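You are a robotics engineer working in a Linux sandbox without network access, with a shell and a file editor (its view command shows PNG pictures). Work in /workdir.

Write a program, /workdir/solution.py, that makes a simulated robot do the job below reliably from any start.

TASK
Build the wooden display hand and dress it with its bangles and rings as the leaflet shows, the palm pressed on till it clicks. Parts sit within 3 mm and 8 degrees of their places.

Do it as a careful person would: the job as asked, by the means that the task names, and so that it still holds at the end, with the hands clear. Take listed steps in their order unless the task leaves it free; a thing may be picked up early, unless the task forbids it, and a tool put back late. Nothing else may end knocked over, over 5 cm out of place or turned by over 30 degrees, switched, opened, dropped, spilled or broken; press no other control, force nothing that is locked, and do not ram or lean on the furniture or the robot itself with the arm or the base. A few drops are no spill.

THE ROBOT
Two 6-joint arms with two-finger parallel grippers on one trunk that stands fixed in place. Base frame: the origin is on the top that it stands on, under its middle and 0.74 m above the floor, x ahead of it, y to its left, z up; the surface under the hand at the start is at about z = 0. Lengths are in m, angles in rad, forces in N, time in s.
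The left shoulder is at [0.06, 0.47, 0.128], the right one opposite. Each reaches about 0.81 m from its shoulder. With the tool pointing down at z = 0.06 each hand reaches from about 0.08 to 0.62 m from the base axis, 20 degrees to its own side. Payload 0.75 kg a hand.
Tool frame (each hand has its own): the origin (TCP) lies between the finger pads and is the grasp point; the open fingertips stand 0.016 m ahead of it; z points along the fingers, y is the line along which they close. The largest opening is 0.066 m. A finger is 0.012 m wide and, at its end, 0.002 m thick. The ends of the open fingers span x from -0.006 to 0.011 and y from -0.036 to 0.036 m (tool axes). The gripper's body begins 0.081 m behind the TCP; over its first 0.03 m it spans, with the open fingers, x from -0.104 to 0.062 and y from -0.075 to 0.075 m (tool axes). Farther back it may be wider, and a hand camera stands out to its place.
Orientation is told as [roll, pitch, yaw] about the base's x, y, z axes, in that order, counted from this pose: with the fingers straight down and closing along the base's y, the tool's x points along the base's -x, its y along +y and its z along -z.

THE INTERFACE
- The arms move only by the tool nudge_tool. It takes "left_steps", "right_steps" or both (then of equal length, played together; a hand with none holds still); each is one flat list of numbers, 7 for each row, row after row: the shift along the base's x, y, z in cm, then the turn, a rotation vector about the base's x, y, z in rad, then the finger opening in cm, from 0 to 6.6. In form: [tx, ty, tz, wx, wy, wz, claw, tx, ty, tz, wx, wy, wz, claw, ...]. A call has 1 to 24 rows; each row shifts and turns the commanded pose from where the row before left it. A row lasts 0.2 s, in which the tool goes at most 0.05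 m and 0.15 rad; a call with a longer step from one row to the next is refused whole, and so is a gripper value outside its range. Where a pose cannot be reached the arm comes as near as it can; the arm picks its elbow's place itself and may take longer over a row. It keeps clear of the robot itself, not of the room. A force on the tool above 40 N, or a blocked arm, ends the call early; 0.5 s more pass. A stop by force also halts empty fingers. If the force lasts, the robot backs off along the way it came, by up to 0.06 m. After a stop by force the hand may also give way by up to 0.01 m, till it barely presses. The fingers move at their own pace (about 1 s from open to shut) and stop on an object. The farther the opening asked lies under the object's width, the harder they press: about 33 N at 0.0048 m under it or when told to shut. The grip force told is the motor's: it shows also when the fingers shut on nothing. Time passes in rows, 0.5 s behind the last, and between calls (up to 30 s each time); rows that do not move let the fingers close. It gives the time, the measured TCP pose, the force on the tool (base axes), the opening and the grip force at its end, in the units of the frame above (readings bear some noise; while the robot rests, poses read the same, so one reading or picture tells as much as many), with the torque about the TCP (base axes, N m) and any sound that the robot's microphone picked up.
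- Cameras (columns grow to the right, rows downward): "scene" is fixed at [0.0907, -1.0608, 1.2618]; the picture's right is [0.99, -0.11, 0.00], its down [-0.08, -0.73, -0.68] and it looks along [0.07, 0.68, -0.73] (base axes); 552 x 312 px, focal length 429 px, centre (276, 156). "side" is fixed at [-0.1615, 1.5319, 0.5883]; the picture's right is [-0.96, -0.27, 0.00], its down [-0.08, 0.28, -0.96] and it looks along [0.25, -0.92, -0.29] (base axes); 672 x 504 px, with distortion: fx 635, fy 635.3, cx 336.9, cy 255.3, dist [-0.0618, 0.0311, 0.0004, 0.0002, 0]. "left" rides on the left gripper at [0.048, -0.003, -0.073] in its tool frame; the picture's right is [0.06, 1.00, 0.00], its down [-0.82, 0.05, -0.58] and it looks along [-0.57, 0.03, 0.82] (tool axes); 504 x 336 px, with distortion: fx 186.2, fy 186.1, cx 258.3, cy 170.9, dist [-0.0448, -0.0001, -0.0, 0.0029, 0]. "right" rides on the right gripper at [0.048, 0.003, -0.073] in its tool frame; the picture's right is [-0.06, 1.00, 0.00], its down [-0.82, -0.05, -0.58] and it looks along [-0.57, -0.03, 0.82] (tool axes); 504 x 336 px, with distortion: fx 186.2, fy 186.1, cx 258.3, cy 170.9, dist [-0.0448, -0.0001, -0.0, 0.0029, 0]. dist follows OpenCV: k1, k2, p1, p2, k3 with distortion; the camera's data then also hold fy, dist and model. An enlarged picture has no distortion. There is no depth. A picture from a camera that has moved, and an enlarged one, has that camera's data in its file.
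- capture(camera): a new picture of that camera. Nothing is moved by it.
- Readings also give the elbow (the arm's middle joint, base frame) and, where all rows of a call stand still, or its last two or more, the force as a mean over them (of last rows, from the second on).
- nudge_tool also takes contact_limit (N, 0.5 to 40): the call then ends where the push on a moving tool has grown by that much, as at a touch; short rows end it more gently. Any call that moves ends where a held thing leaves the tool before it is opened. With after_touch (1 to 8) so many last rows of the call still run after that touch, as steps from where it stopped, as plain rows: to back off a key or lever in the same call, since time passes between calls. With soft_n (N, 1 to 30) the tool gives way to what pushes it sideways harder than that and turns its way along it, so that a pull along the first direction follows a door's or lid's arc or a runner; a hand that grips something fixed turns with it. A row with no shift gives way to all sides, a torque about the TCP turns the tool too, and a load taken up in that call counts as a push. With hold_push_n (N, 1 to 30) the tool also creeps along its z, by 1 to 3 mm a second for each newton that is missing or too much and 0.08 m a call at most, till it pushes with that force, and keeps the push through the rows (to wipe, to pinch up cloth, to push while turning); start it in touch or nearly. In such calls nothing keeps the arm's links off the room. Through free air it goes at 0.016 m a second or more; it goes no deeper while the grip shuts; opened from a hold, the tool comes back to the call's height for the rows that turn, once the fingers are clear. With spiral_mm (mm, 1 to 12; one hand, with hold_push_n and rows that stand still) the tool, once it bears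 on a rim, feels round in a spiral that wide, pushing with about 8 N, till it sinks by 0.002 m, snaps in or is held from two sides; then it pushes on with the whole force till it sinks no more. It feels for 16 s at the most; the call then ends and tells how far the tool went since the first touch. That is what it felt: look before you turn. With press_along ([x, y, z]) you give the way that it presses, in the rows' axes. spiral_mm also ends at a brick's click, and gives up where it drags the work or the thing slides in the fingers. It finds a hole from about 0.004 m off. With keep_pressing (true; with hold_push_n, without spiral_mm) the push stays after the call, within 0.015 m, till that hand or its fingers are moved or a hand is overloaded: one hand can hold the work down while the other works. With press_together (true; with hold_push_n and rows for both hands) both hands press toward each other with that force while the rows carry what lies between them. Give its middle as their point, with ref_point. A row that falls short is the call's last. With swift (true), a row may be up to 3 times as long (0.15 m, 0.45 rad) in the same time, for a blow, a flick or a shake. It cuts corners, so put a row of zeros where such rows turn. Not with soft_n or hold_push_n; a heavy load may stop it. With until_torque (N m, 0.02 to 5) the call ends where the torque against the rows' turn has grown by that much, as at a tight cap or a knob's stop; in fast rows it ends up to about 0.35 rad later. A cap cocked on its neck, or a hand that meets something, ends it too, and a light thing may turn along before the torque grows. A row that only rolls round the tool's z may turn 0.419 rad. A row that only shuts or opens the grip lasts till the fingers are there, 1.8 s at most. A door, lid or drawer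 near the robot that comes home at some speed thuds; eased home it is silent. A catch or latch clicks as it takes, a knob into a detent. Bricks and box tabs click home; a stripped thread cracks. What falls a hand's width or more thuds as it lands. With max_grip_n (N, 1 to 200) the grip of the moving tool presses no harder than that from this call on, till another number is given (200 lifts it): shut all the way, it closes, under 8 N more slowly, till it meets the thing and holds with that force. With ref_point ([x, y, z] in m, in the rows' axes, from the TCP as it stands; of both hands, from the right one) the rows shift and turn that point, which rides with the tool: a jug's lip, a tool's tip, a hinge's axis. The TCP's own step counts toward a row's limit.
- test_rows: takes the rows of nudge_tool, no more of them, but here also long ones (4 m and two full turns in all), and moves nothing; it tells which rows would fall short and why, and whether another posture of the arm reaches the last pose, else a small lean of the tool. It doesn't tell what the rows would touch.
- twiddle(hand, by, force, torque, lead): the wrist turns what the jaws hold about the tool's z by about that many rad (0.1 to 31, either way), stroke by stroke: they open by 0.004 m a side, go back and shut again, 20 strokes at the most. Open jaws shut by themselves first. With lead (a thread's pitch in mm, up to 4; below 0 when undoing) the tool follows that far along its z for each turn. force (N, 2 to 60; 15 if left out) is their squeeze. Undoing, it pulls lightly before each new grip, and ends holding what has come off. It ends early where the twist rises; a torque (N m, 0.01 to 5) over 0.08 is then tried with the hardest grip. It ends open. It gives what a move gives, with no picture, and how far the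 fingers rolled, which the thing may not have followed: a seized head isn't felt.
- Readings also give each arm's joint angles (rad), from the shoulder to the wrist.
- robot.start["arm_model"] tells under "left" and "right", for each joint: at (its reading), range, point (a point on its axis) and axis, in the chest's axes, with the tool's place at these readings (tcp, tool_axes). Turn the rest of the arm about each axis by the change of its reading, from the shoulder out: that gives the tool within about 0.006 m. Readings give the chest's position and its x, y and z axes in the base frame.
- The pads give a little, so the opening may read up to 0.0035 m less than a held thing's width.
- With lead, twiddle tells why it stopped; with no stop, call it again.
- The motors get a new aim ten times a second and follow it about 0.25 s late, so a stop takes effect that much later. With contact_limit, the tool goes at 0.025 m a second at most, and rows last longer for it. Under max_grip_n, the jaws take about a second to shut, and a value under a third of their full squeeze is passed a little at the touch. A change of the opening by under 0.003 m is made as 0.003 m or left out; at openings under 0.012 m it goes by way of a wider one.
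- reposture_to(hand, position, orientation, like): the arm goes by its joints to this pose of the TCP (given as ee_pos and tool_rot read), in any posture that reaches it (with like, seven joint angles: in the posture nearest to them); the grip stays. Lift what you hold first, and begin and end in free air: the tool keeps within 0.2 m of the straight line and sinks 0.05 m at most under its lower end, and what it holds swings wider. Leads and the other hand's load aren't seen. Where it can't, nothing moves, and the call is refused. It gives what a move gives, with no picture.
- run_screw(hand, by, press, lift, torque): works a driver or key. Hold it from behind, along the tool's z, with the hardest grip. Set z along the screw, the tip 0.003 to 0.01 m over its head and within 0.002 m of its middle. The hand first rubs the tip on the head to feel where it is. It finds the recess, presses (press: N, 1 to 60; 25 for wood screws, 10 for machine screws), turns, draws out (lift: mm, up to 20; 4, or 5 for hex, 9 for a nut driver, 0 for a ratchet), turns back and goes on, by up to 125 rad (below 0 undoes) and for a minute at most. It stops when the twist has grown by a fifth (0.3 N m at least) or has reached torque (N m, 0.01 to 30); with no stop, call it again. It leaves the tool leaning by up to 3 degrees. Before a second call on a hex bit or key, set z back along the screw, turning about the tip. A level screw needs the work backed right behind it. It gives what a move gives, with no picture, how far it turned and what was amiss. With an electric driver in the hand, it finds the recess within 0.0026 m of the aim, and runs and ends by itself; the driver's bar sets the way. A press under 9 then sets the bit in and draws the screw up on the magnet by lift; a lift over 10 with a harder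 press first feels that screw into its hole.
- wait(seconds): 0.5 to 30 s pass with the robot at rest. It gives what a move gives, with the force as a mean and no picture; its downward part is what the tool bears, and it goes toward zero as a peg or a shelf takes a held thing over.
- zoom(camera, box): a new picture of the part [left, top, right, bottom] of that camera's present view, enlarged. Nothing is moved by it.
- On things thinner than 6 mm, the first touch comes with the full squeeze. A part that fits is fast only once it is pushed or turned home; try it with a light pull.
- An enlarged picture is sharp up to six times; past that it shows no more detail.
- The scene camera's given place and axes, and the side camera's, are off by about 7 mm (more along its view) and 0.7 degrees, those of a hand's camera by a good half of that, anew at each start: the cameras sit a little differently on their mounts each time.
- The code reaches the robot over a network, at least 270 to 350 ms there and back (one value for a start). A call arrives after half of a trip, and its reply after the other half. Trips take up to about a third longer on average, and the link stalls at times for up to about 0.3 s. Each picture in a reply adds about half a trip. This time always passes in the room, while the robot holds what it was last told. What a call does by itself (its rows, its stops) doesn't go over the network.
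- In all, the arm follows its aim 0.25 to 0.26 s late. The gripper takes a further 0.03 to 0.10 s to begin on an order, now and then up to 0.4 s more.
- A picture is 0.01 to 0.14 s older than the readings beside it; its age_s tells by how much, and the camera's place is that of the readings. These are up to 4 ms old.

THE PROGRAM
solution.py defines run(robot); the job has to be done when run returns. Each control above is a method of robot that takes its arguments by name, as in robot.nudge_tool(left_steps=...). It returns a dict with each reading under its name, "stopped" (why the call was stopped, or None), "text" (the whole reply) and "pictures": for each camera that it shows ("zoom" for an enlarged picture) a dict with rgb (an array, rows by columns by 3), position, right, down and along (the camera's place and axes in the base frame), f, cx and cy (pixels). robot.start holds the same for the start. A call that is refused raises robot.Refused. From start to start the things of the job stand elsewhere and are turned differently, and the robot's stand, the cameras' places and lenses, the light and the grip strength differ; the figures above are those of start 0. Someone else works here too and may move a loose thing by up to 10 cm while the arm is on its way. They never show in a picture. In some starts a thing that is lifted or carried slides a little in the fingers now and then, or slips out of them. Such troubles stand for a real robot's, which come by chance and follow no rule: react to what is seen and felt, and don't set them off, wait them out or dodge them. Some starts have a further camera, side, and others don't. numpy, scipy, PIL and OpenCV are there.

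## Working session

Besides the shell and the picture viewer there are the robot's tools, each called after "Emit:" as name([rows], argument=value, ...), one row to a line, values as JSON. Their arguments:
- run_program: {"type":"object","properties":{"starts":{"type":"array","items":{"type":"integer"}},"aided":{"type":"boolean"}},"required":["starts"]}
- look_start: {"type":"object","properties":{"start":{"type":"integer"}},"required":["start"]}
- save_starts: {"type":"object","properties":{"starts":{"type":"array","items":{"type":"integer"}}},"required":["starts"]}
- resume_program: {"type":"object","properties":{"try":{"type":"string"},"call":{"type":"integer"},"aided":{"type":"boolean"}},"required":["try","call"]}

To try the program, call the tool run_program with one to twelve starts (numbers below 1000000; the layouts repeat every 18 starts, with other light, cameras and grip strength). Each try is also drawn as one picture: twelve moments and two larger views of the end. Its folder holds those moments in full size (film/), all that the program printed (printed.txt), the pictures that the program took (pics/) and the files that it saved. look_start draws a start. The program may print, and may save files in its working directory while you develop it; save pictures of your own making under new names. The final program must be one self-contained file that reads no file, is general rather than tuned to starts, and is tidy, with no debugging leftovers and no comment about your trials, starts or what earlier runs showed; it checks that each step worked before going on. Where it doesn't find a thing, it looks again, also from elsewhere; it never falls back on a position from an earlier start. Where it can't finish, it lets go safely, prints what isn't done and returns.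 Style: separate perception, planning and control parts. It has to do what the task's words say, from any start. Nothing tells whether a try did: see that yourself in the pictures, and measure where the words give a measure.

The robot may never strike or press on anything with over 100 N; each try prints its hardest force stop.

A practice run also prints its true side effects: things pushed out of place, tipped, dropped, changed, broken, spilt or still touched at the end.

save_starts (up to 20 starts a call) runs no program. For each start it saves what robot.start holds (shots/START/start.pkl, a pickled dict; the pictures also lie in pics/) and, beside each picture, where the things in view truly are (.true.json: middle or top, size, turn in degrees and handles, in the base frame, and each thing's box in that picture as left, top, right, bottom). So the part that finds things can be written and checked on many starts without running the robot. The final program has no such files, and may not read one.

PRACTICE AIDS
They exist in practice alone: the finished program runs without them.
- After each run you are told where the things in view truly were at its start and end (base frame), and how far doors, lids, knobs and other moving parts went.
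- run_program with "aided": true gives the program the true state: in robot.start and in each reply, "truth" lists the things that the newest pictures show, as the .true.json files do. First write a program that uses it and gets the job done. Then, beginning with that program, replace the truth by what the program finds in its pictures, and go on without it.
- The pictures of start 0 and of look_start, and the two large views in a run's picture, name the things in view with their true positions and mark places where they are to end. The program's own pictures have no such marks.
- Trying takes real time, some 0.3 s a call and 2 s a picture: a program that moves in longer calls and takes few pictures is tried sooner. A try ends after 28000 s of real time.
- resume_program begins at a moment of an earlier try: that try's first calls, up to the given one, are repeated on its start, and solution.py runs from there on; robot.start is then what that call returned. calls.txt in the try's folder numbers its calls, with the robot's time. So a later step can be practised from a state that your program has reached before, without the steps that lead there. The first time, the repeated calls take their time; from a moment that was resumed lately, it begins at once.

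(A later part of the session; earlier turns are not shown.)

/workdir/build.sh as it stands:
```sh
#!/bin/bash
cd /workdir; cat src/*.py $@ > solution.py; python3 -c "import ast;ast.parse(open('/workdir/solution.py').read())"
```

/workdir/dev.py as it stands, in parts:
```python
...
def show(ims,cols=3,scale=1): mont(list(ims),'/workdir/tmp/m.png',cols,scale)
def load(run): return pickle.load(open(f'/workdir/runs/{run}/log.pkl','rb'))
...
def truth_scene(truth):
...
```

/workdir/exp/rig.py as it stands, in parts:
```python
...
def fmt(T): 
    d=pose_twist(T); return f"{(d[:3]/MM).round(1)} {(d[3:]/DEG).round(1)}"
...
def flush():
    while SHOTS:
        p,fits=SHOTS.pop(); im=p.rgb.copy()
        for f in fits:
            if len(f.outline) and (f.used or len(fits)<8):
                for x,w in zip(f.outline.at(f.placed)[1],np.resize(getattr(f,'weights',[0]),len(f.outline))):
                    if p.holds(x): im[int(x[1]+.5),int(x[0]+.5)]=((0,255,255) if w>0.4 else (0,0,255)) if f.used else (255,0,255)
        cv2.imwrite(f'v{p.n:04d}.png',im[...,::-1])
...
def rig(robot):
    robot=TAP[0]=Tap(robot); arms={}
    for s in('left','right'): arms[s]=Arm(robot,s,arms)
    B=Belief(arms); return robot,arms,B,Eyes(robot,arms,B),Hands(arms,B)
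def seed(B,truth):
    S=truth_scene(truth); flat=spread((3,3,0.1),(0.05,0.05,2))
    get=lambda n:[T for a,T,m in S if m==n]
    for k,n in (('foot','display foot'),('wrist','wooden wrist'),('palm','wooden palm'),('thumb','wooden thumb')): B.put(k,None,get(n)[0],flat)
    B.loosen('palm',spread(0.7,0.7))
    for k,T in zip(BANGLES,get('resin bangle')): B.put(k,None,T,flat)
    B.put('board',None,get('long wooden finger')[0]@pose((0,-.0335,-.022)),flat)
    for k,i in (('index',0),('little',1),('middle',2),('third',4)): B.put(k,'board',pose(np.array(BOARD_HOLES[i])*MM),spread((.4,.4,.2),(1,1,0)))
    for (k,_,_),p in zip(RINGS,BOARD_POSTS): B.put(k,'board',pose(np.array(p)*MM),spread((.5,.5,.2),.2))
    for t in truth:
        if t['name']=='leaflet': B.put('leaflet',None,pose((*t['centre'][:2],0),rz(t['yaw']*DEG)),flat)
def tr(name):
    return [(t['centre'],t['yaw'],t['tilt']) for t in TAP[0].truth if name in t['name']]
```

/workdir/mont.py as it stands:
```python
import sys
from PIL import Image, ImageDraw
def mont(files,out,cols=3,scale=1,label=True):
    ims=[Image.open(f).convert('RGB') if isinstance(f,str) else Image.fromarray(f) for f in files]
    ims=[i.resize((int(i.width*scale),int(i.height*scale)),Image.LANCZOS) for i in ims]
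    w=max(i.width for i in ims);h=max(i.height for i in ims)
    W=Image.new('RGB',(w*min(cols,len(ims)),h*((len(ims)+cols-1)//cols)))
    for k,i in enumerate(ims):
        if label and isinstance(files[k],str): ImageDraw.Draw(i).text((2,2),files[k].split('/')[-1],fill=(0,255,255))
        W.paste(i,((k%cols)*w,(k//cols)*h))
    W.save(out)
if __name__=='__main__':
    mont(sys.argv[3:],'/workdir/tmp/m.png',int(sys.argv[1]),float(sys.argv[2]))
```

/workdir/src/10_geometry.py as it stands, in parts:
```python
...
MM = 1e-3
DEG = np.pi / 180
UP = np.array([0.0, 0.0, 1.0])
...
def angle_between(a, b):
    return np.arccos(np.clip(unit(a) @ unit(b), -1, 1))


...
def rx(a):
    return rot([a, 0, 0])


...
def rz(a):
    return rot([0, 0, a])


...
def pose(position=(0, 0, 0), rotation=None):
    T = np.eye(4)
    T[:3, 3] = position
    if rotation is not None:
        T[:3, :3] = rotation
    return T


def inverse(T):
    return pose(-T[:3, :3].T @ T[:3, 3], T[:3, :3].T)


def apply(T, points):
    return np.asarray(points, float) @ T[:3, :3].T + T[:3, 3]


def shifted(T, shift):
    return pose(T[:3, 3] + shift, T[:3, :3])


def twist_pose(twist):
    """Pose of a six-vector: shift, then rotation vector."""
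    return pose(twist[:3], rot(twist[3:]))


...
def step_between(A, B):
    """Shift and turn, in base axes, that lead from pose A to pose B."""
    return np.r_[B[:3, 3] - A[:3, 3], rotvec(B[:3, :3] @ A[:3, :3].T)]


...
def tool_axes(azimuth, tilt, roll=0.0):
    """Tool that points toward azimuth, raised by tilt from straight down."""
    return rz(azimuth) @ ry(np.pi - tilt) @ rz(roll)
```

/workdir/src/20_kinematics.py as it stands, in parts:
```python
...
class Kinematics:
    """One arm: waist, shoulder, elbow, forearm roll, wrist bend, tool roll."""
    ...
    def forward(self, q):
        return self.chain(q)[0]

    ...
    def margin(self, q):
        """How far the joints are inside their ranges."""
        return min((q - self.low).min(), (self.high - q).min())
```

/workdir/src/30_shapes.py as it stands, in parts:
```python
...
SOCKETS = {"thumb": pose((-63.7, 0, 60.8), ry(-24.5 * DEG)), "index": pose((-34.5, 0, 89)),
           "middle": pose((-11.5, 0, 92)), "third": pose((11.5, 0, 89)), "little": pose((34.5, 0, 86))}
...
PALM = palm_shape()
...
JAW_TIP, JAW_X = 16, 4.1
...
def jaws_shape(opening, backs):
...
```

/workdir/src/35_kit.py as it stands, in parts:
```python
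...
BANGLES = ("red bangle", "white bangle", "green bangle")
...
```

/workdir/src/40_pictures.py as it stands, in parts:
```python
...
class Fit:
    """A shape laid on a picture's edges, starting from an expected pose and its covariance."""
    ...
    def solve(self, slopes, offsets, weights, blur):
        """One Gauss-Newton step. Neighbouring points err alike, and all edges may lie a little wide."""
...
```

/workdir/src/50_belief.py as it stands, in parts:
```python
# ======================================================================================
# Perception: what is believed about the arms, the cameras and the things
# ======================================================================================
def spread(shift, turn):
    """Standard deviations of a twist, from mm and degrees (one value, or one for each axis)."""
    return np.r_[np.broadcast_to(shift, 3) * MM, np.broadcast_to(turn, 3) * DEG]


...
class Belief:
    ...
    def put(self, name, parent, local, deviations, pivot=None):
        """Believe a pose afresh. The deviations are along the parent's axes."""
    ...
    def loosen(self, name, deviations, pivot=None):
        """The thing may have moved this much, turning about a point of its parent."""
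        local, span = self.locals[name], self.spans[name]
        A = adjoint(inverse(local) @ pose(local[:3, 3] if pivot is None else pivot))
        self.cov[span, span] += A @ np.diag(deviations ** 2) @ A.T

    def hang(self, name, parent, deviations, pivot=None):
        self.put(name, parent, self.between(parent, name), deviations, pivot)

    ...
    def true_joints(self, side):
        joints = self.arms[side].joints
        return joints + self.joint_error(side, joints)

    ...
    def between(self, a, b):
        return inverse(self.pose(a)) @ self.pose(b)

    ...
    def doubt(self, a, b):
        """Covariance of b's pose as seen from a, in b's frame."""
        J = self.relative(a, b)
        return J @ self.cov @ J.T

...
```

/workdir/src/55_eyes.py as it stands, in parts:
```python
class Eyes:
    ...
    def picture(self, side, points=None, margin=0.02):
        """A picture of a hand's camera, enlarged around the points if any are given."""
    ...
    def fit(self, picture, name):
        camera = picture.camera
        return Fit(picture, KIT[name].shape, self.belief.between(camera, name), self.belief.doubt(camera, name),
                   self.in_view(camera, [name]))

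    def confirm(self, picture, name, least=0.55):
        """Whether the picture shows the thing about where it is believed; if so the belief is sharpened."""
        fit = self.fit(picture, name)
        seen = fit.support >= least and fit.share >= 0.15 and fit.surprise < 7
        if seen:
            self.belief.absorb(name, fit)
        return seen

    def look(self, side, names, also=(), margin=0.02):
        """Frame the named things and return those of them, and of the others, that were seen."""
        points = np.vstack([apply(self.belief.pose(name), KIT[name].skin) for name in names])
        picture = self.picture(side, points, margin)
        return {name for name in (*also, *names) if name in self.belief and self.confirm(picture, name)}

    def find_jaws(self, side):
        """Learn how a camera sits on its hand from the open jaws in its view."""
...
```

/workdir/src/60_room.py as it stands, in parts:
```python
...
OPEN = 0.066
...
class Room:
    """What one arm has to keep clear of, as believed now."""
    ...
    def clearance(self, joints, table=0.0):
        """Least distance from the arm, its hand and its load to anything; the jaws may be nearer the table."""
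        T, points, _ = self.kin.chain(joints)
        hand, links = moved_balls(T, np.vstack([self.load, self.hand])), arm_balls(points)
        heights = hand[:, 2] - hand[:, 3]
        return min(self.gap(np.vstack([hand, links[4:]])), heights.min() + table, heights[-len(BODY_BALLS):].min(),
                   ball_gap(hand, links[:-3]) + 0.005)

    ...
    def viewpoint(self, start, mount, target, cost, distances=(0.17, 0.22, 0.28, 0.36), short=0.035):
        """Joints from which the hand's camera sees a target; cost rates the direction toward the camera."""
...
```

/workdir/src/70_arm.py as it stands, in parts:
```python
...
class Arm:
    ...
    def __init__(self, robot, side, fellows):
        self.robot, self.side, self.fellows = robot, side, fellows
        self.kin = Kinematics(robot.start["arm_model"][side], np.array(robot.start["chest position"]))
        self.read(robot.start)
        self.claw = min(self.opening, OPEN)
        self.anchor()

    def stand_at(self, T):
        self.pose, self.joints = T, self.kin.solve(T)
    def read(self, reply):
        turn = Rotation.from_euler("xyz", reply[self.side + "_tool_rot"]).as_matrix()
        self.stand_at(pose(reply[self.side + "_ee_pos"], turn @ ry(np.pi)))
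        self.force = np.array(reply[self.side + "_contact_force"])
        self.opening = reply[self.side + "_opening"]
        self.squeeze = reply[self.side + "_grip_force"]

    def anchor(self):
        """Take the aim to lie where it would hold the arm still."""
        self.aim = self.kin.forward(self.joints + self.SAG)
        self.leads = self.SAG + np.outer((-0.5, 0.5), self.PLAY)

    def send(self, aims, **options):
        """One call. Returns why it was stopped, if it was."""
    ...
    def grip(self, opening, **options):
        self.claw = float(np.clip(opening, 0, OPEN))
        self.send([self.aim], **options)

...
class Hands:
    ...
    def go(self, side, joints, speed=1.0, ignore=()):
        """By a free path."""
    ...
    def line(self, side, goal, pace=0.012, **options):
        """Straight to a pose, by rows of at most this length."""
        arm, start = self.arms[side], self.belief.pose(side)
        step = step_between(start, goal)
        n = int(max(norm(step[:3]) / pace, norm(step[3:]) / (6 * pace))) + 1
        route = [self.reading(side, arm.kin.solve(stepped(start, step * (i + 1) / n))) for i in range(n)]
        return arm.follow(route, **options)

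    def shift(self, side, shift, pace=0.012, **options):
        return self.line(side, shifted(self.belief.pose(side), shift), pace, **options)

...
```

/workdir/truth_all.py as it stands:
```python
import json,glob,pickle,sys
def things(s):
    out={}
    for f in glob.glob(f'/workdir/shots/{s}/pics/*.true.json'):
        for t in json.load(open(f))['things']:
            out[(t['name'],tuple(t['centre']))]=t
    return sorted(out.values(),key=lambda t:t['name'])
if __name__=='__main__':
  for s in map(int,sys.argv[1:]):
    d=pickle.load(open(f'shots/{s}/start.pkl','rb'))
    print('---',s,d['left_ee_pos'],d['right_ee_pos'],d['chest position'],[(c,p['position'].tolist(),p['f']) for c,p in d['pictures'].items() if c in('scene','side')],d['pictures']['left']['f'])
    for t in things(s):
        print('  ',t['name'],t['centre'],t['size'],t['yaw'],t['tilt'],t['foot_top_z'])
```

View /workdir/tmp/m.png

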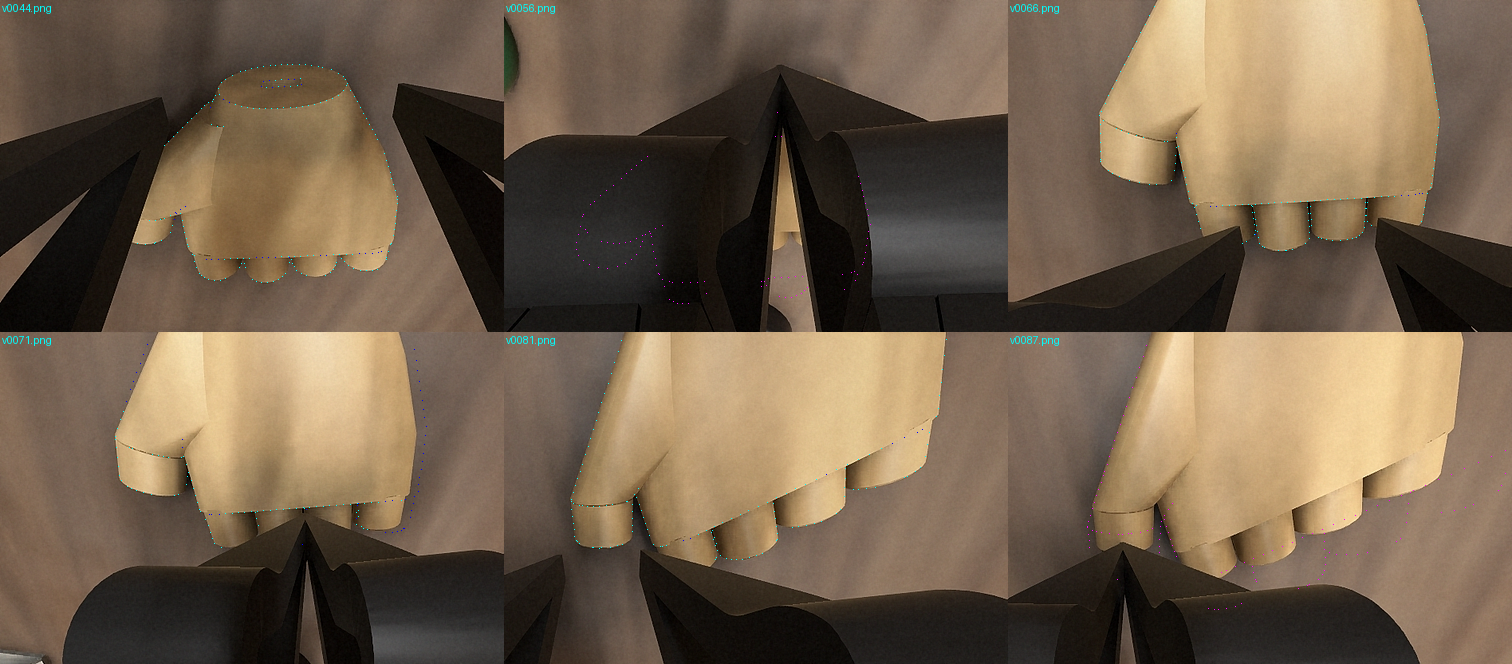

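View /workdir/runs/007_start8/film.png

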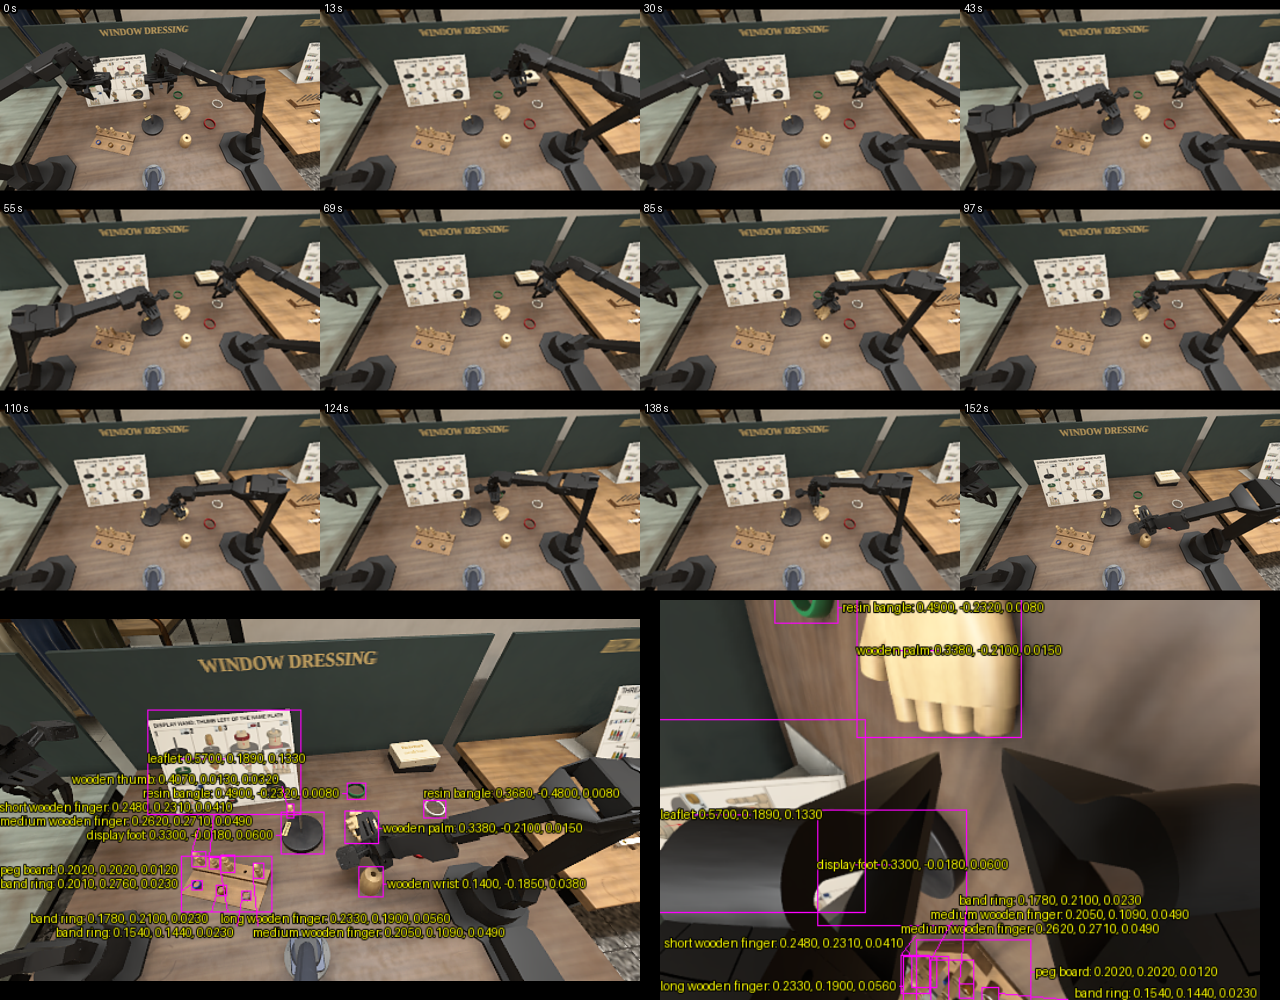

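```bash
cd /workdir && python3 - <<'E'
import re
s=open('src/70_arm.py').read()
s=s.replace('''        self.anchor()

    def stand_at''','''        self.aim = self.kin.forward(self.joints + self.SAG)
        self.leads = self.SAG + np.outer((-0.5, 0.5), self.PLAY)

    def stand_at''')
s=s.replace('''    def anchor(self):
        """Take the aim to lie where it would hold the arm still."""
        self.aim = self.kin.forward(self.joints + self.SAG)
        self.leads = self.SAG + np.outer((-0.5, 0.5), self.PLAY)

''','')
s=s.replace("            self.anchor()\n","            self.aim = self.pose\n")
open('src/70_arm.py','w').write(s)
E
cat > exp/e4.py <<'E'
def run(robot):
    robot,arms,B,E,H=rig(robot); seed(B,robot.start['truth'])
    def st(s,tag): print(tag,s,'n',robot.n,'t',robot.t,'tcp',(B.pose(s)[:3,3]/MM).round(1),'F',arms[s].force,'open',arms[s].opening,arms[s].squeeze)
    def settle(s,T,**k):
        n=robot.n; ok=H.settle(s,T,**k); print('  settle',ok,robot.n-n,fmt(twist_pose(step_between(B.pose(s),T))))
    try:
        for s,y in (('right',-1),('left',1)):
            H.shift(s,UP*0.05,0.03); H.go(s,arms[s].kin.solve(pose((0.3,0.45*y,0.28),tool_axes(-y*0.5,0))))
        for s,y in (('left',1),('right',-1)):
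            print(E.find_jaws(s),fmt(inverse(E.mounts[s])@B.locals[s+' camera']))
            for P,az,tilt in (((0.3,0.25,0.25),-1.5,-10),((0.25,0.2,0.24),0,-15),((0.3,0.35,0.22),-1,20)):
                H.go(s,arms[s].kin.solve(pose(np.array(P)*(1,y,1),tool_axes(az*y,tilt*DEG))))
                p=E.picture(s)
                for n in ('foot','board','palm','wrist',*BANGLES): E.confirm(p,n)
            print('errors',B.errors[s][:6]/DEG)
        s='right'; A=arms[s]; o='left'; kin=A.kin
        def watch(tag):
            P=apply(B.pose(s),[(0,0,0.016),(0,0,-0.02)]); p=E.picture(o,P,0.035)
            f=E.fit(p,'palm'); cam=p.camera
            j=Fit(p,jaws_shape(A.opening,(42,0)),B.between(cam,s),B.doubt(cam,s)+np.diag(spread(2,1)**2),[(PALM,f.placed)])
            f.used=j.used=True
            print('  WATCH',tag,p.n,'sup %.2f %.2f'%(f.support,j.support),'tip in socket',(apply(inverse(S)@inverse(f.placed)@j.placed,(JAW_X*MM,0,0.016))/MM).round(1),'believed',(apply(inverse(S)@B.between('palm',s),(JAW_X*MM,0,0.016))/MM).round(1))
        S=pose(SOCKETS['thumb'][:3,3]*MM,SOCKETS['thumb'][:3,:3])
        def cg(u,d,lean,tilt): return [S@pose((0,0,(5.2-u)*MM),rz(lean*DEG)@rx(np.pi/2+tilt*DEG)@rz(r))@pose((-JAW_X*MM,0,d*MM-0.016)) for r in (np.pi/2,-np.pi/2)]
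        for par in ((7,6,0,0),(10,6,20,0),(9,7,15,20),(6,9,0,45)):
            print('=====',par); pre=0.028
            room=Room(B,s,pre,['palm'],True)
            def sc(G):
                q=kin.solve(B.pose('palm')@G); return min(kin.margin(q),kin.margin(kin.solve(B.pose('palm')@G@pose((0,0,-0.05)))),0.3)+min(room.clearance(q,0.01),0.01)*30-0.02*abs(q[[3,5]]).sum()
            G=max(cg(*par),key=sc); print('score',sc(G),'tool z in socket',(inverse(S)@G)[:3,2])
            if sc(G)<0.3: continue
            G=G@pose((0,0.0015*np.sign(-G[0,1]),0))
            A.claw=0.05; H.go(s,kin.solve(B.pose('palm')@G@pose((0,0,-0.05))))
            B.loosen('palm',spread((2,2,0),(0,0,2))); E.look(s,['palm']); A.claw=pre
            H.line(s,B.pose('palm')@G@pose((0,0,-0.022))); E.look(s,['palm']); ax=B.pose(s)[:3,2]
            W=B.pose('palm')@S
            q=Room(B,o).viewpoint(B.true_joints(o),B.locals[o+' camera'],W[:3,3],lambda d:2*angle_between(d,W[:3,2]))
            if q is not None: H.go(o,q)
            settle(s,B.pose('palm')@G@pose((0,0,-0.016)),axis=ax,along=0.003); watch('above')
            H.line(s,B.pose('palm')@G,0.004,free=False); st(s,'down'); watch('down'); A.grip(0); st(s,'shut')
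            B.hang('palm',s,spread(2,4),(0,0,0.01)); E.look(s,['palm']); watch('shut'); T0=B.pose(s)
            for k in range(3):
                r=H.shift(s,UP*0.014,0.004); st(s,'lifted'); B.loosen('palm',spread(1,5),(0,0,0.01)); E.look(s,['palm']); print(tr('palm'))
                if r: break
            if not r:
                watch('up'); A.send([A.aim]*20); B.loosen('palm',spread(1,5),(0,0,0.01)); E.look(s,['palm']); print(tr('palm'))
                H.line(s,shifted(T0,UP*0.002),0.005,free=False); A.grip(pre)
            H.line(s,B.pose(s)@pose((0,0,-0.06))); A.grip(OPEN)
            E.picture(s); B.put('palm',None,[T for a,T,m in truth_scene(robot.truth) if m=='wooden palm'][0],spread((2,2,.7),(.7,.7,2)))
            H.go(o,arms[o].kin.solve(pose((0.3,0.3,0.28),tool_axes(-0.5,0))))
    finally: flush()
E
./build.sh exp/rig.py exp/e4.py
```

```text
(no output)
```

Emit:
run_program(starts=[8], aided=true)

```text
start 8: the program ran to its end; ended at 153 s after 96 calls; force stops 0; side effects: none; picture: runs/008_start8/film.png
truly, at the start (base frame, m): display foot middle [0.272, -0.022, 0.06], turned 114.0 degrees; wooden wrist middle [0.139, -0.184, 0.038], turned 77.0 degrees; resin bangle middle [0.231, -0.367, 0.008], turned -142.0 degrees; resin bangle middle [0.368, -0.48, 0.008], turned -122.0 degrees; resin bangle middle [0.49, -0.232, 0.008], turned -73.0 degrees; wooden thumb middle [0.407, 0.013, 0.032], turned -65.0 degrees; medium wooden finger middle [0.262, 0.271, 0.049], turned -110.0 degrees; long wooden finger middle [0.233, 0.19, 0.056], turned -110.0 degrees; medium wooden finger middle [0.205, 0.109, 0.049], turned -110.0 degrees; short wooden finger middle [0.248, 0.231, 0.041], turned -110.0 degrees;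 band ring middle [0.178, 0.21, 0.023], turned -110.0 degrees; band ring middle [0.154, 0.144, 0.023], turned -110.0 degrees; band ring middle [0.201, 0.276, 0.023], turned -110.0 degrees; wooden palm middle [0.341, -0.218, 0.015], turned -160.0 degrees; peg board middle [0.202, 0.202, 0.012], turned -110.0 degrees; leaflet middle [0.57, 0.189, 0.133], turned -88.0 degrees
truly, at the end (base frame, m): display foot middle [0.272, -0.022, 0.06], turned 114.0 degrees; wooden wrist middle [0.139, -0.184, 0.038], turned 77.0 degrees; resin bangle middle [0.231, -0.367, 0.008], turned -142.0 degrees; resin bangle middle [0.368, -0.48, 0.008], turned -122.0 degrees; resin bangle middle [0.49, -0.232, 0.008], turned -73.0 degrees; wooden thumb middle [0.407, 0.013, 0.032], turned -65.0 degrees; medium wooden finger middle [0.262, 0.271, 0.049], turned -110.0 degrees; long wooden finger middle [0.233, 0.19, 0.056], turned -110.0 degrees; medium wooden finger middle [0.205, 0.109, 0.049], turned -110.0 degrees; short wooden finger middle [0.248, 0.231, 0.041], turned -110.0 degrees; band ring middle [0.178, 0.21, 0.023], turned -110.0 degrees; band ring middle [0.154, 0.144, 0.023], turned -110.0 degrees; band ring middle [0.201, 0.276, 0.023], turned -110.0 degrees; wooden palm middle [0.347, -0.221, 0.015], turned -159.0 degrees; peg board middle [0.202, 0.202, 0.012], turned -110.0 degrees; leaflet middle [0.57, 0.189, 0.133], turned -88.0 degrees
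.0216 33.1
    [56] r palm: ok sup 0.81 sh 0.58 sur 0.3 d [-0.  -1.2  0.2] -> [81.3 31.6 24. ] [-61.5 -59.3  37.7]
[([0.344, -0.22, 0.037], -162.0, 94)]
lifted right n 57 t 88.0 tcp [ 391.3 -192.4   59.8] F [ 0.  -0.1 -7. ] open 0.0216 33.7
    [58] r palm: ok sup 0.86 sh 0.59 sur 0.1 d [ 0.1 -0.1  0. ] -> [81.3 31.7 24.2] [-61.4 -59.3  37.6]
[([0.344, -0.22, 0.051], -162.0, 94)]
  WATCH up 59 sup 0.96 1.00 tip in socket [ 0.4 -2.5 -4.9] believed [ 1.4 -7.2 -4.3]
    [61] r palm: ok sup 0.84 sh 0.59 sur 0.1 d [ 0.  -0.2  0. ] -> [81.3 31.6 24.3] [-61.4 -59.3  37.5]
[([0.345, -0.22, 0.053], -162.0, 94)]
===== (9, 7, 15, 20)
score 0.5799176167732563 tool z in socket [ 0.2 -0.9 -0.3]
    [69] r palm: ok sup 0.96 sh 0.87 sur 1.4 d [ 0.2 -1.3 -0.7] -> [ 347.1 -269.    18.8] [  19.2 -122.1 -113.1]
    [71] r palm: ok sup 0.94 sh 0.71 sur 1.3 d [ 0.  -0.3  0.5] -> [ 346.7 -268.9   18.8] [  19.2 -121.8 -113.3]
  settle True 3 [ 0.2 -0.2  1.1] [ 0.3 -0.4  0.2]
  WATCH above 76 sup 0.96 1.00 tip in socket [-3.8  8.9 -0. ] believed [-3.2  6.8 -0.5]
down right n 77 t 123.7 tcp [ 392.8 -188.1   17.7] F [11.9 11.8 -2.2] open 0.0277 0.2
  WATCH down 78 sup 0.97 0.72 tip in socket [-0.8 -6.5 -5.4] believed [-0.6 -9.5 -5.8]
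shut right n 79 t 125.5 tcp [ 392.6 -188.2   18.1] F [7.6 8.3 0.5] open 0.0224 32.6
    [80] r palm: ok sup 0.92 sh 0.61 sur 0.8 d [-0.8 -0.5  0. ] -> [74.9 33.6 42.3] [-75.6 -72.8  31.4]
  WATCH shut 81 sup 0.93 0.80 tip in socket [ 1.3 -5.8 -5.3] believed [ 0.8 -9.  -6. ]
lifted right n 82 t 128.4 tcp [ 393.3 -188.2   29.4] F [ 2.4  2.9 -6. ] open 0.0216 32.8
    [83] r palm: ok sup 0.56 sh 0.63 sur 0.8 d [-1.  -1.2 -1.8] -> [75.7 31.7 43.5] [-72.8 -72.8  29.3]
[([0.348, -0.221, 0.022], -161.0, 95)]
lifted right n 84 t 130.8 tcp [ 393.3 -188.9   43.2] F [ 0.3  0.5 -7.1] open 0.0216 33.3
    [85] r palm: ok sup 0.67 sh 0.59 sur 1.3 d [0.7 3.3 0.4] -> [76.7 33.4 40.8] [-68.2 -72.1  31.7]
[([0.348, -0.221, 0.036], -161.0, 95)]
lifted right n 86 t 133.2 tcp [ 393.9 -188.1   57.1] F [-2.1 -1.1 -7.6] open 0.0216 33.2
    [87] r palm: ok sup 0.84 sh 0.60 sur 1.6 d [ 0.2 -5.3  1.1] -> [74.2 32.1 45.5] [-68.8 -75.4  28.3]
[([0.349, -0.221, 0.05], -161.0, 95)]
  WATCH up 88 sup 0.90 0.99 tip in socket [ 2.4 -6.5 -4.5] believed [ 2.3 -9.6 -5.6]
    [90] r palm: ok sup 0.89 sh 0.63 sur 1.1 d [-0.1 -4.   0.7] -> [72.3 30.8 48.8] [-70.4 -77.1  25.9]
[([0.35, -0.22, 0.052], -161.0, 95)]
===== (6, 9, 0, 45)
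score 0.28593622568762334 tool z in socket [-0.  -0.7 -0.7]
```

```bash
cd /workdir && sed -n '/=====/,$p' runs/008_start8/printed.txt | head -56; grep -E "^(True|False|errors)" runs/008_start8/printed.txt; ls runs/008_start8 | tr '\n' ' '; python3 mont.py 3 1 runs/008_start8/v00{47,49,52,58,59,88}.png
```

```text
===== (7, 6, 0, 0)
score 0.5843516443745757 tool z in socket [-0. -1.  0.]
    [20] r palm: ok sup 0.92 sh 0.76 sur 1.4 d [2.  1.6 0.3] -> [ 343.3 -268.4   19.3] [  20.6 -121.4 -112.3]
    [22] r palm: ok sup 0.95 sh 0.66 sur 0.4 d [ 0.2  0.2 -0.1] -> [ 343.2 -268.4   19.3] [  20.6 -121.4 -112.3]
  settle True 3 [-0.6 -0.3  1.4] [-0.  -0.1 -0.1]
  WATCH above 27 sup 0.95 0.99 tip in socket [-2.  10.9 -2.9] believed [-2.   8.6 -1.4]
down right n 28 t 49.0 tcp [ 386.7 -187.7   27.1] F [1.6 3.6 3.9] open 0.028 0.2
  WATCH down 29 sup 0.94 0.94 tip in socket [-1.8 -0.3 -2.7] believed [-3.9 -3.2 -2.3]
shut right n 30 t 50.8 tcp [ 388.  -189.1   27. ] F [ 0.5  1.2 10.1] open 0.0218 33.0
    [31] r palm: NO sup 0.53 sh 0.56 sur 2.3 d [-4.2 -4.4 -3.7] -> [82.6 37.2 12. ] [-79.5 -50.2  50.8]
  WATCH shut 32 sup 0.42 0.92 tip in socket [ 0.8 -5.3  0.7] believed [-5.3 -3.4 -3.6]
  [33] REPLY stopped in row 4 (right hand): the held thing left the tool; the commanded pose is now the measured one ['stopped in row 4 (right hand): the held thing left the tool; the commanded pose is now the measured one']
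lifted right n 33 t 53.7 tcp [ 388.  -187.8   39.1] F [1.9 1.9 0.5] open 0.0 26.2
    [34] r palm: ok sup 0.56 sh 0.64 sur 2.8 d [ 1.2 -7.8 -3.4] -> [85.5 37.4 18.9] [-77.1 -53.8  49.6]
[([0.345, -0.22, 0.015], -161.0, 95)]
===== (10, 6, 20, 0)
score 0.5796646839384219 tool z in socket [ 0.3 -0.9  0. ]
    [40] r palm: ok sup 0.91 sh 0.80 sur 0.9 d [ 0.2  0.2 -2.3] -> [ 346.5 -269.3   19.1] [  18.8 -122.8 -113.1]
    [42] r palm: ok sup 0.88 sh 0.70 sur 1.1 d [ 0.2 -0.1 -0.1] -> [ 346.2 -269.6   19.1] [  18.9 -122.6 -113.4]
  settle True 3 [ 0.1 -0.1  1. ] [ 0.1 -0.3 -0.1]
  WATCH above 47 sup 0.96 1.00 tip in socket [-5.8 11.7 -6.1] believed [-4.6  8.  -4.7]
down right n 48 t 78.4 tcp [ 392.6 -192.5   23.6] F [2.9 1.3 3.5] open 0.028 0.0
  WATCH down 49 sup 0.94 0.88 tip in socket [ 0.  -2.8 -6.2] believed [ 1.3 -5.7 -4.2]
shut right n 50 t 80.2 tcp [ 392.6 -192.3   22.9] F [6.9 2.7 7.8] open 0.0216 32.8
    [51] r palm: ok sup 0.86 sh 0.58 sur 0.5 d [ 0.5 -0.4  1. ] -> [81.2 32.3 21.7] [-62.6 -57.7  39.5]
  WATCH shut 52 sup 0.95 0.87 tip in socket [ 0.5 -2.9 -5.5] believed [ 1.  -6.8 -4.5]
lifted right n 53 t 83.2 tcp [ 391.4 -193.    31.1] F [-1.5 -0.2 -6. ] open 0.0216 32.9
    [54] r palm: ok sup 0.80 sh 0.59 sur 0.9 d [ 0.2 -1.1 -0.3] -> [81.5 32.  22.8] [-60.8 -58.7  38.3]
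[([0.344, -0.221, 0.023], -162.0, 94)]
lifted right n 55 t 85.6 tcp [ 391.9 -192.4   45.6] F [ 0.   0.8 -6.6] open 0.0216 33.1
    [56] r palm: ok sup 0.81 sh 0.58 sur 0.3 d [-0.  -1.2  0.2] -> [81.3 31.6 24. ] [-61.5 -59.3  37.7]
[([0.344, -0.22, 0.037], -162.0, 94)]
lifted right n 57 t 88.0 tcp [ 391.3 -192.4   59.8] F [ 0.  -0.1 -7. ] open 0.0216 33.7
    [58] r palm: ok sup 0.86 sh 0.59 sur 0.1 d [ 0.1 -0.1  0. ] -> [81.3 31.7 24.2] [-61.4 -59.3  37.6]
[([0.344, -0.22, 0.051], -162.0, 94)]
  WATCH up 59 sup 0.96 1.00 tip in socket [ 0.4 -2.5 -4.9] believed [ 1.4 -7.2 -4.3]
    [61] r palm: ok sup 0.84 sh 0.59 sur 0.1 d [ 0.  -0.2  0. ] -> [81.3 31.6 24.3] [-61.4 -59.3  37.5]
[([0.345, -0.22, 0.053], -162.0, 94)]
===== (9, 7, 15, 20)
score 0.5799176167732563 tool z in socket [ 0.2 -0.9 -0.3]
    [69] r palm: ok sup 0.96 sh 0.87 sur 1.4 d [ 0.2 -1.3 -0.7] -> [ 347.1 -269.    18.8] [  19.2 -122.1 -113.1]
    [71] r palm: ok sup 0.94 sh 0.71 sur 1.3 d [ 0.  -0.3  0.5] -> [ 346.7 -268.9   18.8] [  19.2 -121.8 -113.3]
  settle True 3 [ 0.2 -0.2  1.1] [ 0.3 -0.4  0.2]
  WATCH above 76 sup 0.96 1.00 tip in socket [-3.8  8.9 -0. ] believed [-3.2  6.8 -0.5]
down right n 77 t 123.7 tcp [ 392.8 -188.1   17.7] F [11.9 11.8 -2.2] open 0.0277 0.2
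  WATCH down 78 sup 0.97 0.72 tip in socket [-0.8 -6.5 -5.4] believed [-0.6 -9.5 -5.8]
shut right n 79 t 125.5 tcp [ 392.6 -188.2   18.1] F [7.6 8.3 0.5] open 0.0224 32.6
    [80] r palm: ok sup 0.92 sh 0.61 sur 0.8 d [-0.8 -0.5  0. ] -> [74.9 33.6 42.3] [-75.6 -72.8  31.4]
  WATCH shut 81 sup 0.93 0.80 tip in socket [ 1.3 -5.8 -5.3] believed [ 0.8 -9.  -6. ]
lifted right n 82 t 128.4 tcp [ 393.3 -188.2   29.4] F [ 2.4  2.9 -6. ] open 0.0216 32.8
    [83] r palm: ok sup 0.56 sh 0.63 sur 0.8 d [-1.  -1.2 -1.8] -> [75.7 31.7 43.5] [-72.8 -72.8  29.3]
[([0.348, -0.221, 0.022], -161.0, 95)]
lifted right n 84 t 130.8 tcp [ 393.3 -188.9   43.2] F [ 0.3  0.5 -7.1] open 0.0216 33.3
    [85] r palm: ok sup 0.67 sh 0.59 sur 1.3 d [0.7 3.3 0.4] -> [76.7 33.4 40.8] [-68.2 -72.1  31.7]
[([0.348, -0.221, 0.036], -161.0, 95)]
lifted right n 86 t 133.2 tcp [ 393.9 -188.1   57.1] F [-2.1 -1.1 -7.6] open 0.0216 33.2
True [-3.7  4.3  3.3] [-0.2 -0.  -0.3]
errors [ 0.3 -1.5  0.4 -1.7 -3.1  3.5]
False [0. 0. 0.] [0. 0. 0.]
errors [ 0.3 -0.8  0.7 -1.  -1.4  1.8]
calls.txt film film.png pics printed.txt solution.py v0005.png v0007.png v0009.png v0011.png v0012.png v0014.png v0016.png v0018.png v0020.png v0022.png v0027.png v0029.png v0031.png v0032.png v0034.png v0037.png v0040.png v0042.png v0047.png v0049.png v0051.png v0052.png v0054.png v0056.png v0058.png v0059.png v0061.png v0066.png v0069.png v0071.png v0076.png v0078.png v0080.png v0081.png v0083.png v0085.png v0087.png v0088.png v0090.png v0095.png 
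```

View /workdir/tmp/m.png

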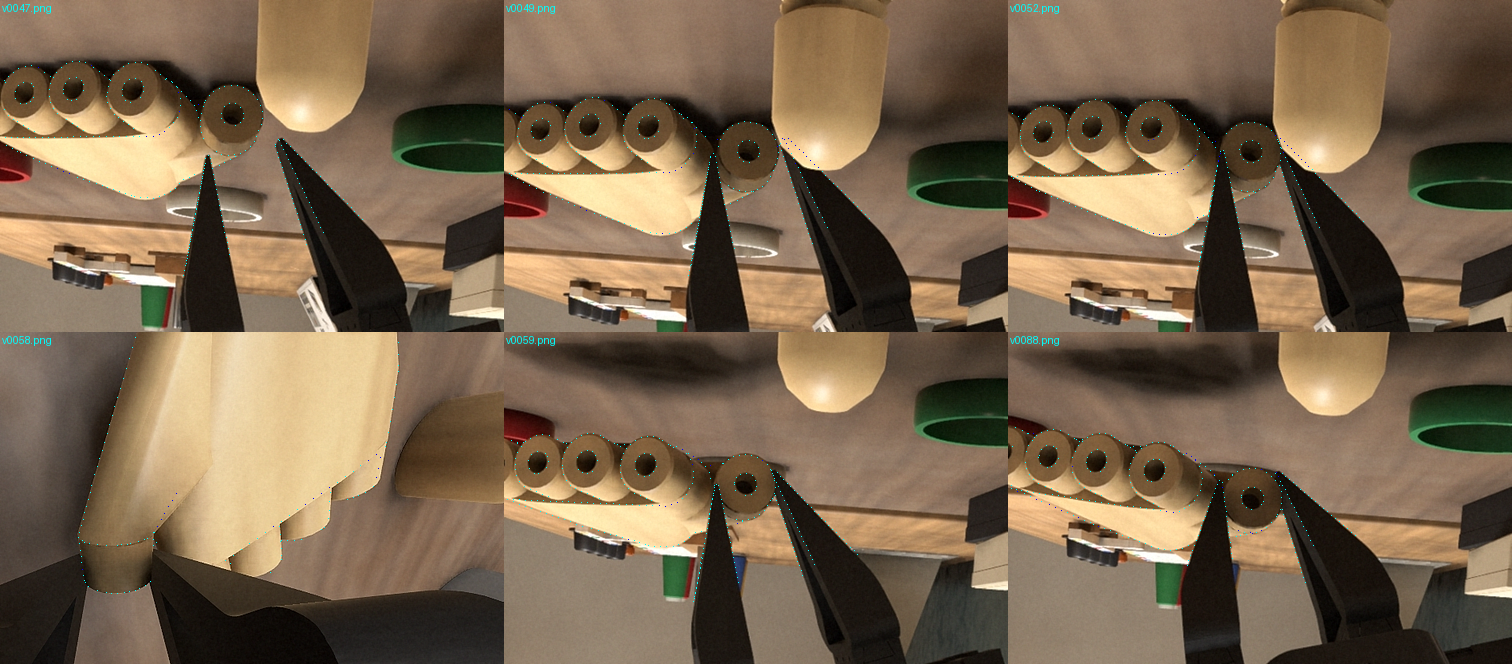

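```bash
cd /workdir
cat > t6.py <<'E'
from dev import *
from truth_all import things
ims=[]
for s in range(18):
    im=np.full((330,520,3),245,np.uint8); k=400
    px=lambda P:np.c_[260-P[:,1]*k,280-P[:,0]*k].round().astype(np.int32)
    T=things(s)
    for y in (.47,-.47):
        c=tuple(px(np.array([[.06,y]]))[0]); cv2.circle(im,c,int(.11*k),(150,150,150),-1); cv2.circle(im,c,int(.55*k),(200,200,200),1)
    cv2.circle(im,(260,280),int(.048*k),(150,150,150),-1)
    for sh,M,n in sorted(truth_scene(T),key=lambda a:a[2]!='peg board'):
        col={'display foot':(40,40,40),'wooden wrist':(200,120,0),'resin bangle':(0,170,0),'wooden palm':(230,180,60),'wooden thumb':(255,0,0),'peg board':(170,140,110)}.get(n,(0,0,255))
        cv2.fillConvexPoly(im,cv2.convexHull(px(apply(M,sh.corners))),col)
        if n=='display foot': cv2.line(im,*map(tuple,px(apply(M,[(0,0,0),(-.066,0,0)]))),(255,0,0),2)
        if n=='wooden palm': cv2.circle(im,tuple(px(apply(M,[(-.0637,0,.06)]))[0]),4,(255,0,0),-1)
    for t in T:
        if t['name'] in('leaflet','necklace case'):
            M=pose(t['centre'],rz(t['yaw']*DEG)); a,b=np.array(t['size'][:2])/2
            cv2.polylines(im,[px(apply(M,[(a,b,0),(-a,b,0),(-a,-b,0),(a,-b,0)]))],True,(100,0,100))
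    cv2.putText(im,str(s),(5,25),0,0.8,(0,0,0),2); cv2.rectangle(im,(0,0),(519,329),(0,0,0)); ims.append(im)
show(ims,4,0.85)
d=pickle.load(open('shots/0/start.pkl','rb')); K=Kinematics(d['arm_model']['left'],np.array(d['chest position'])); print(K.low,K.high,K.upper,K.fore,K.hand,K.crank)
print(sorted({t['name'] for s in range(18) for t in things(s)}))
E
python3 t6.py
```

```text
[-2.994 -1.755  0.446 -2.994  0.2   -2.994] [2.994 1.162 3.047 2.994 2.139 2.994] 0.3058397946638076 0.3000481461365825 0.19980500494231868 0.19597709922299278
['band ring', 'display foot', 'leaflet', 'long wooden finger', 'medium wooden finger', 'necklace case', 'peg board', 'resin bangle', 'short wooden finger', 'wooden palm', 'wooden thumb', 'wooden wrist']
```

View /workdir/tmp/m.png

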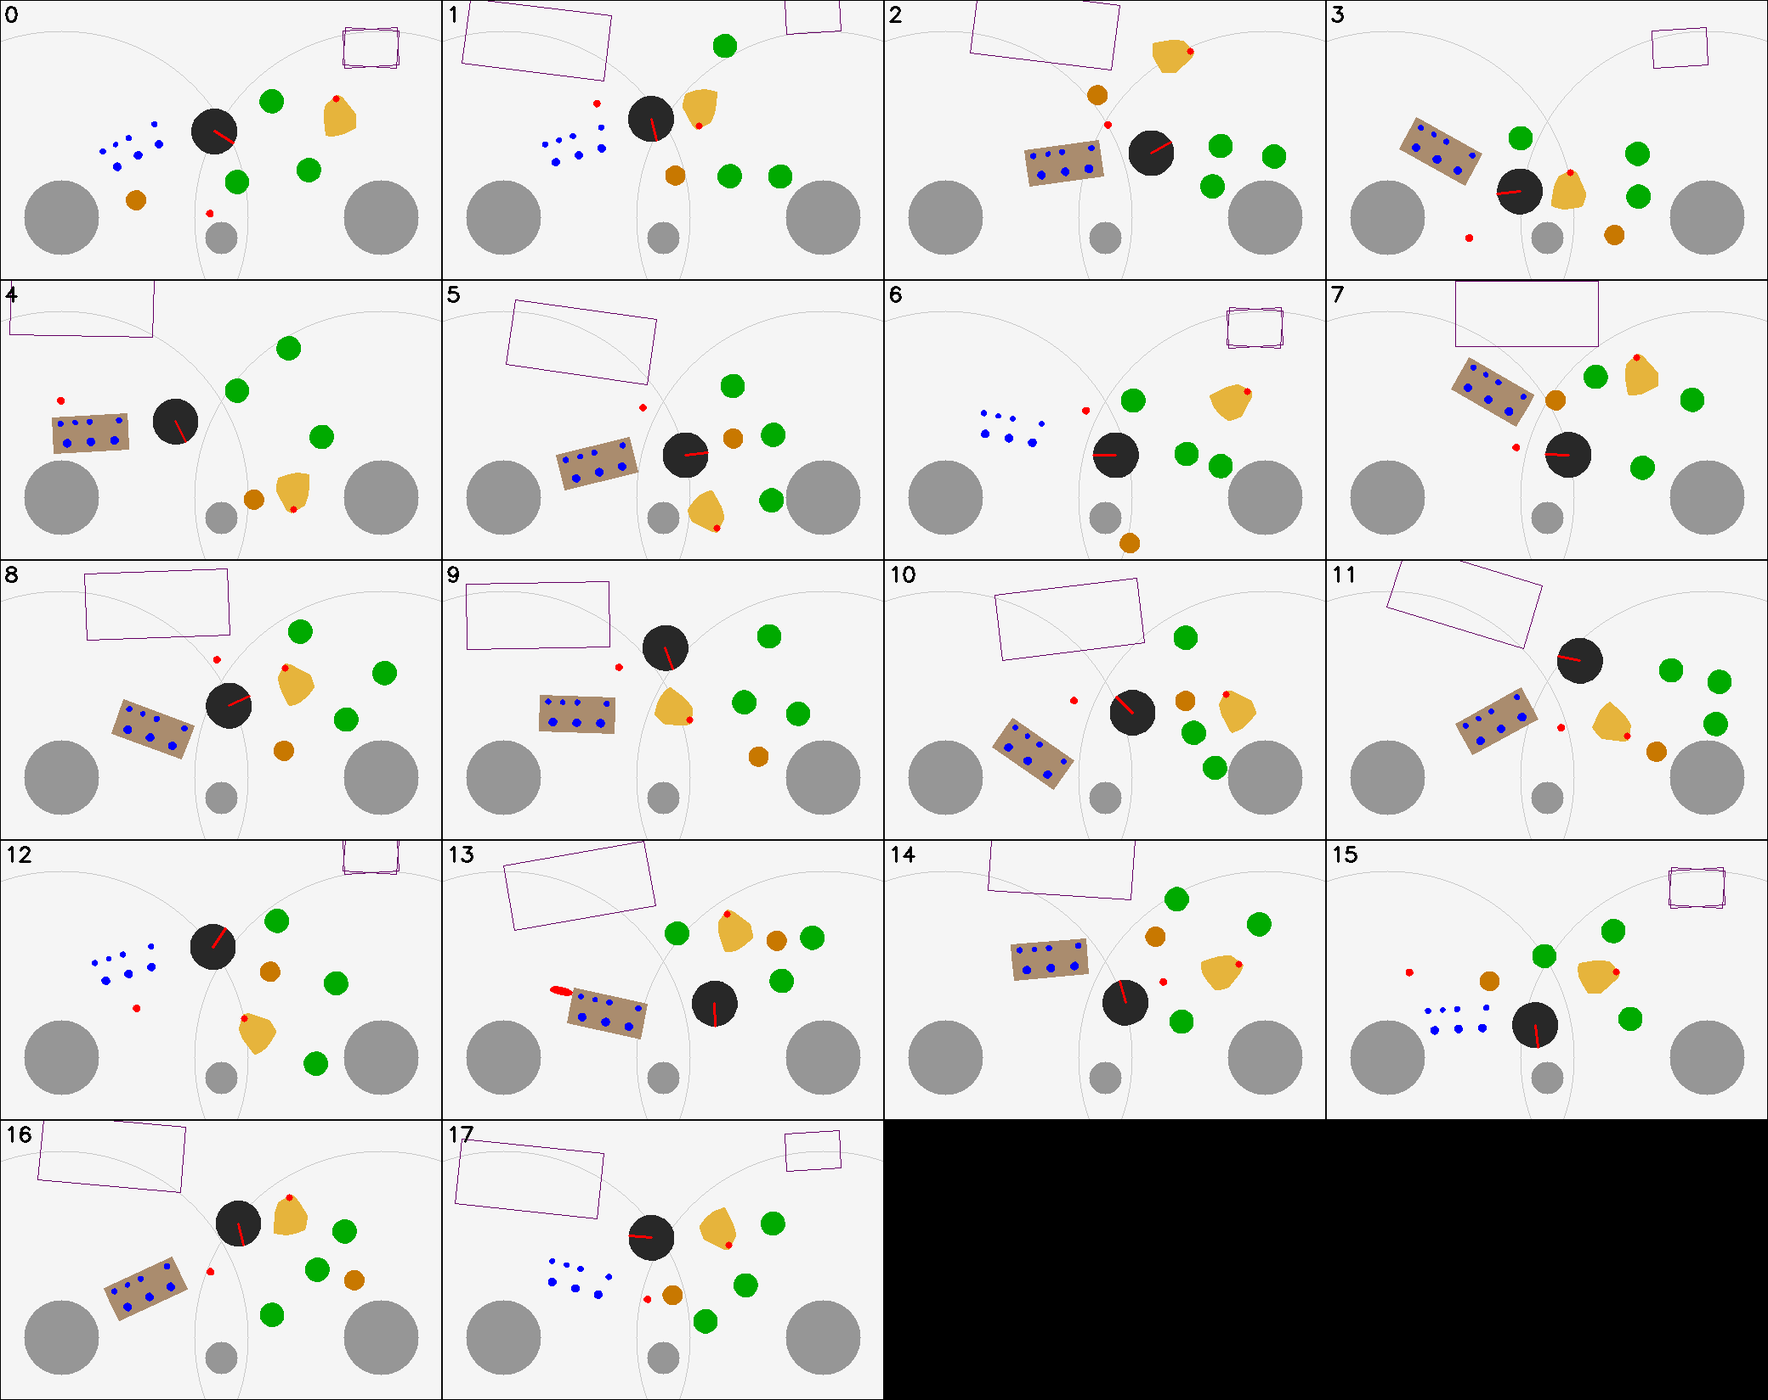

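View /workdir/runs/008_start8/v0005.png

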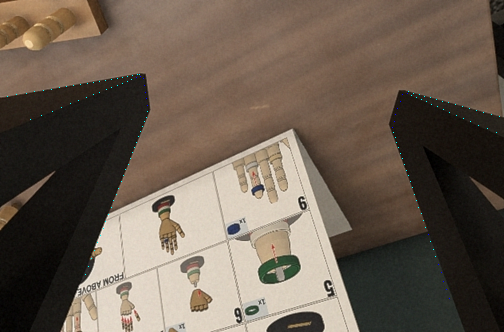

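```bash
cd /workdir && ls runs/008_start8/pics | head -30 && python3 mont.py 2 1.3 runs/008_start8/v0012.png runs/007_start8/v0005.png
```

```text
000_left.json
000_left.png
000_right.json
000_right.png
000_scene.json
000_scene.png
000_side.json
000_side.png
006_zoom.json
006_zoom.png
009_left.json
009_left.png
011_left.json
011_left.png
014_left.json
014_left.png
015_zoom.json
015_zoom.png
017_right.json
017_right.png
020_right.json
020_right.png
022_right.json
022_right.png
025_zoom.json
025_zoom.png
027_zoom.json
027_zoom.png
033_zoom.json
033_zoom.png
```

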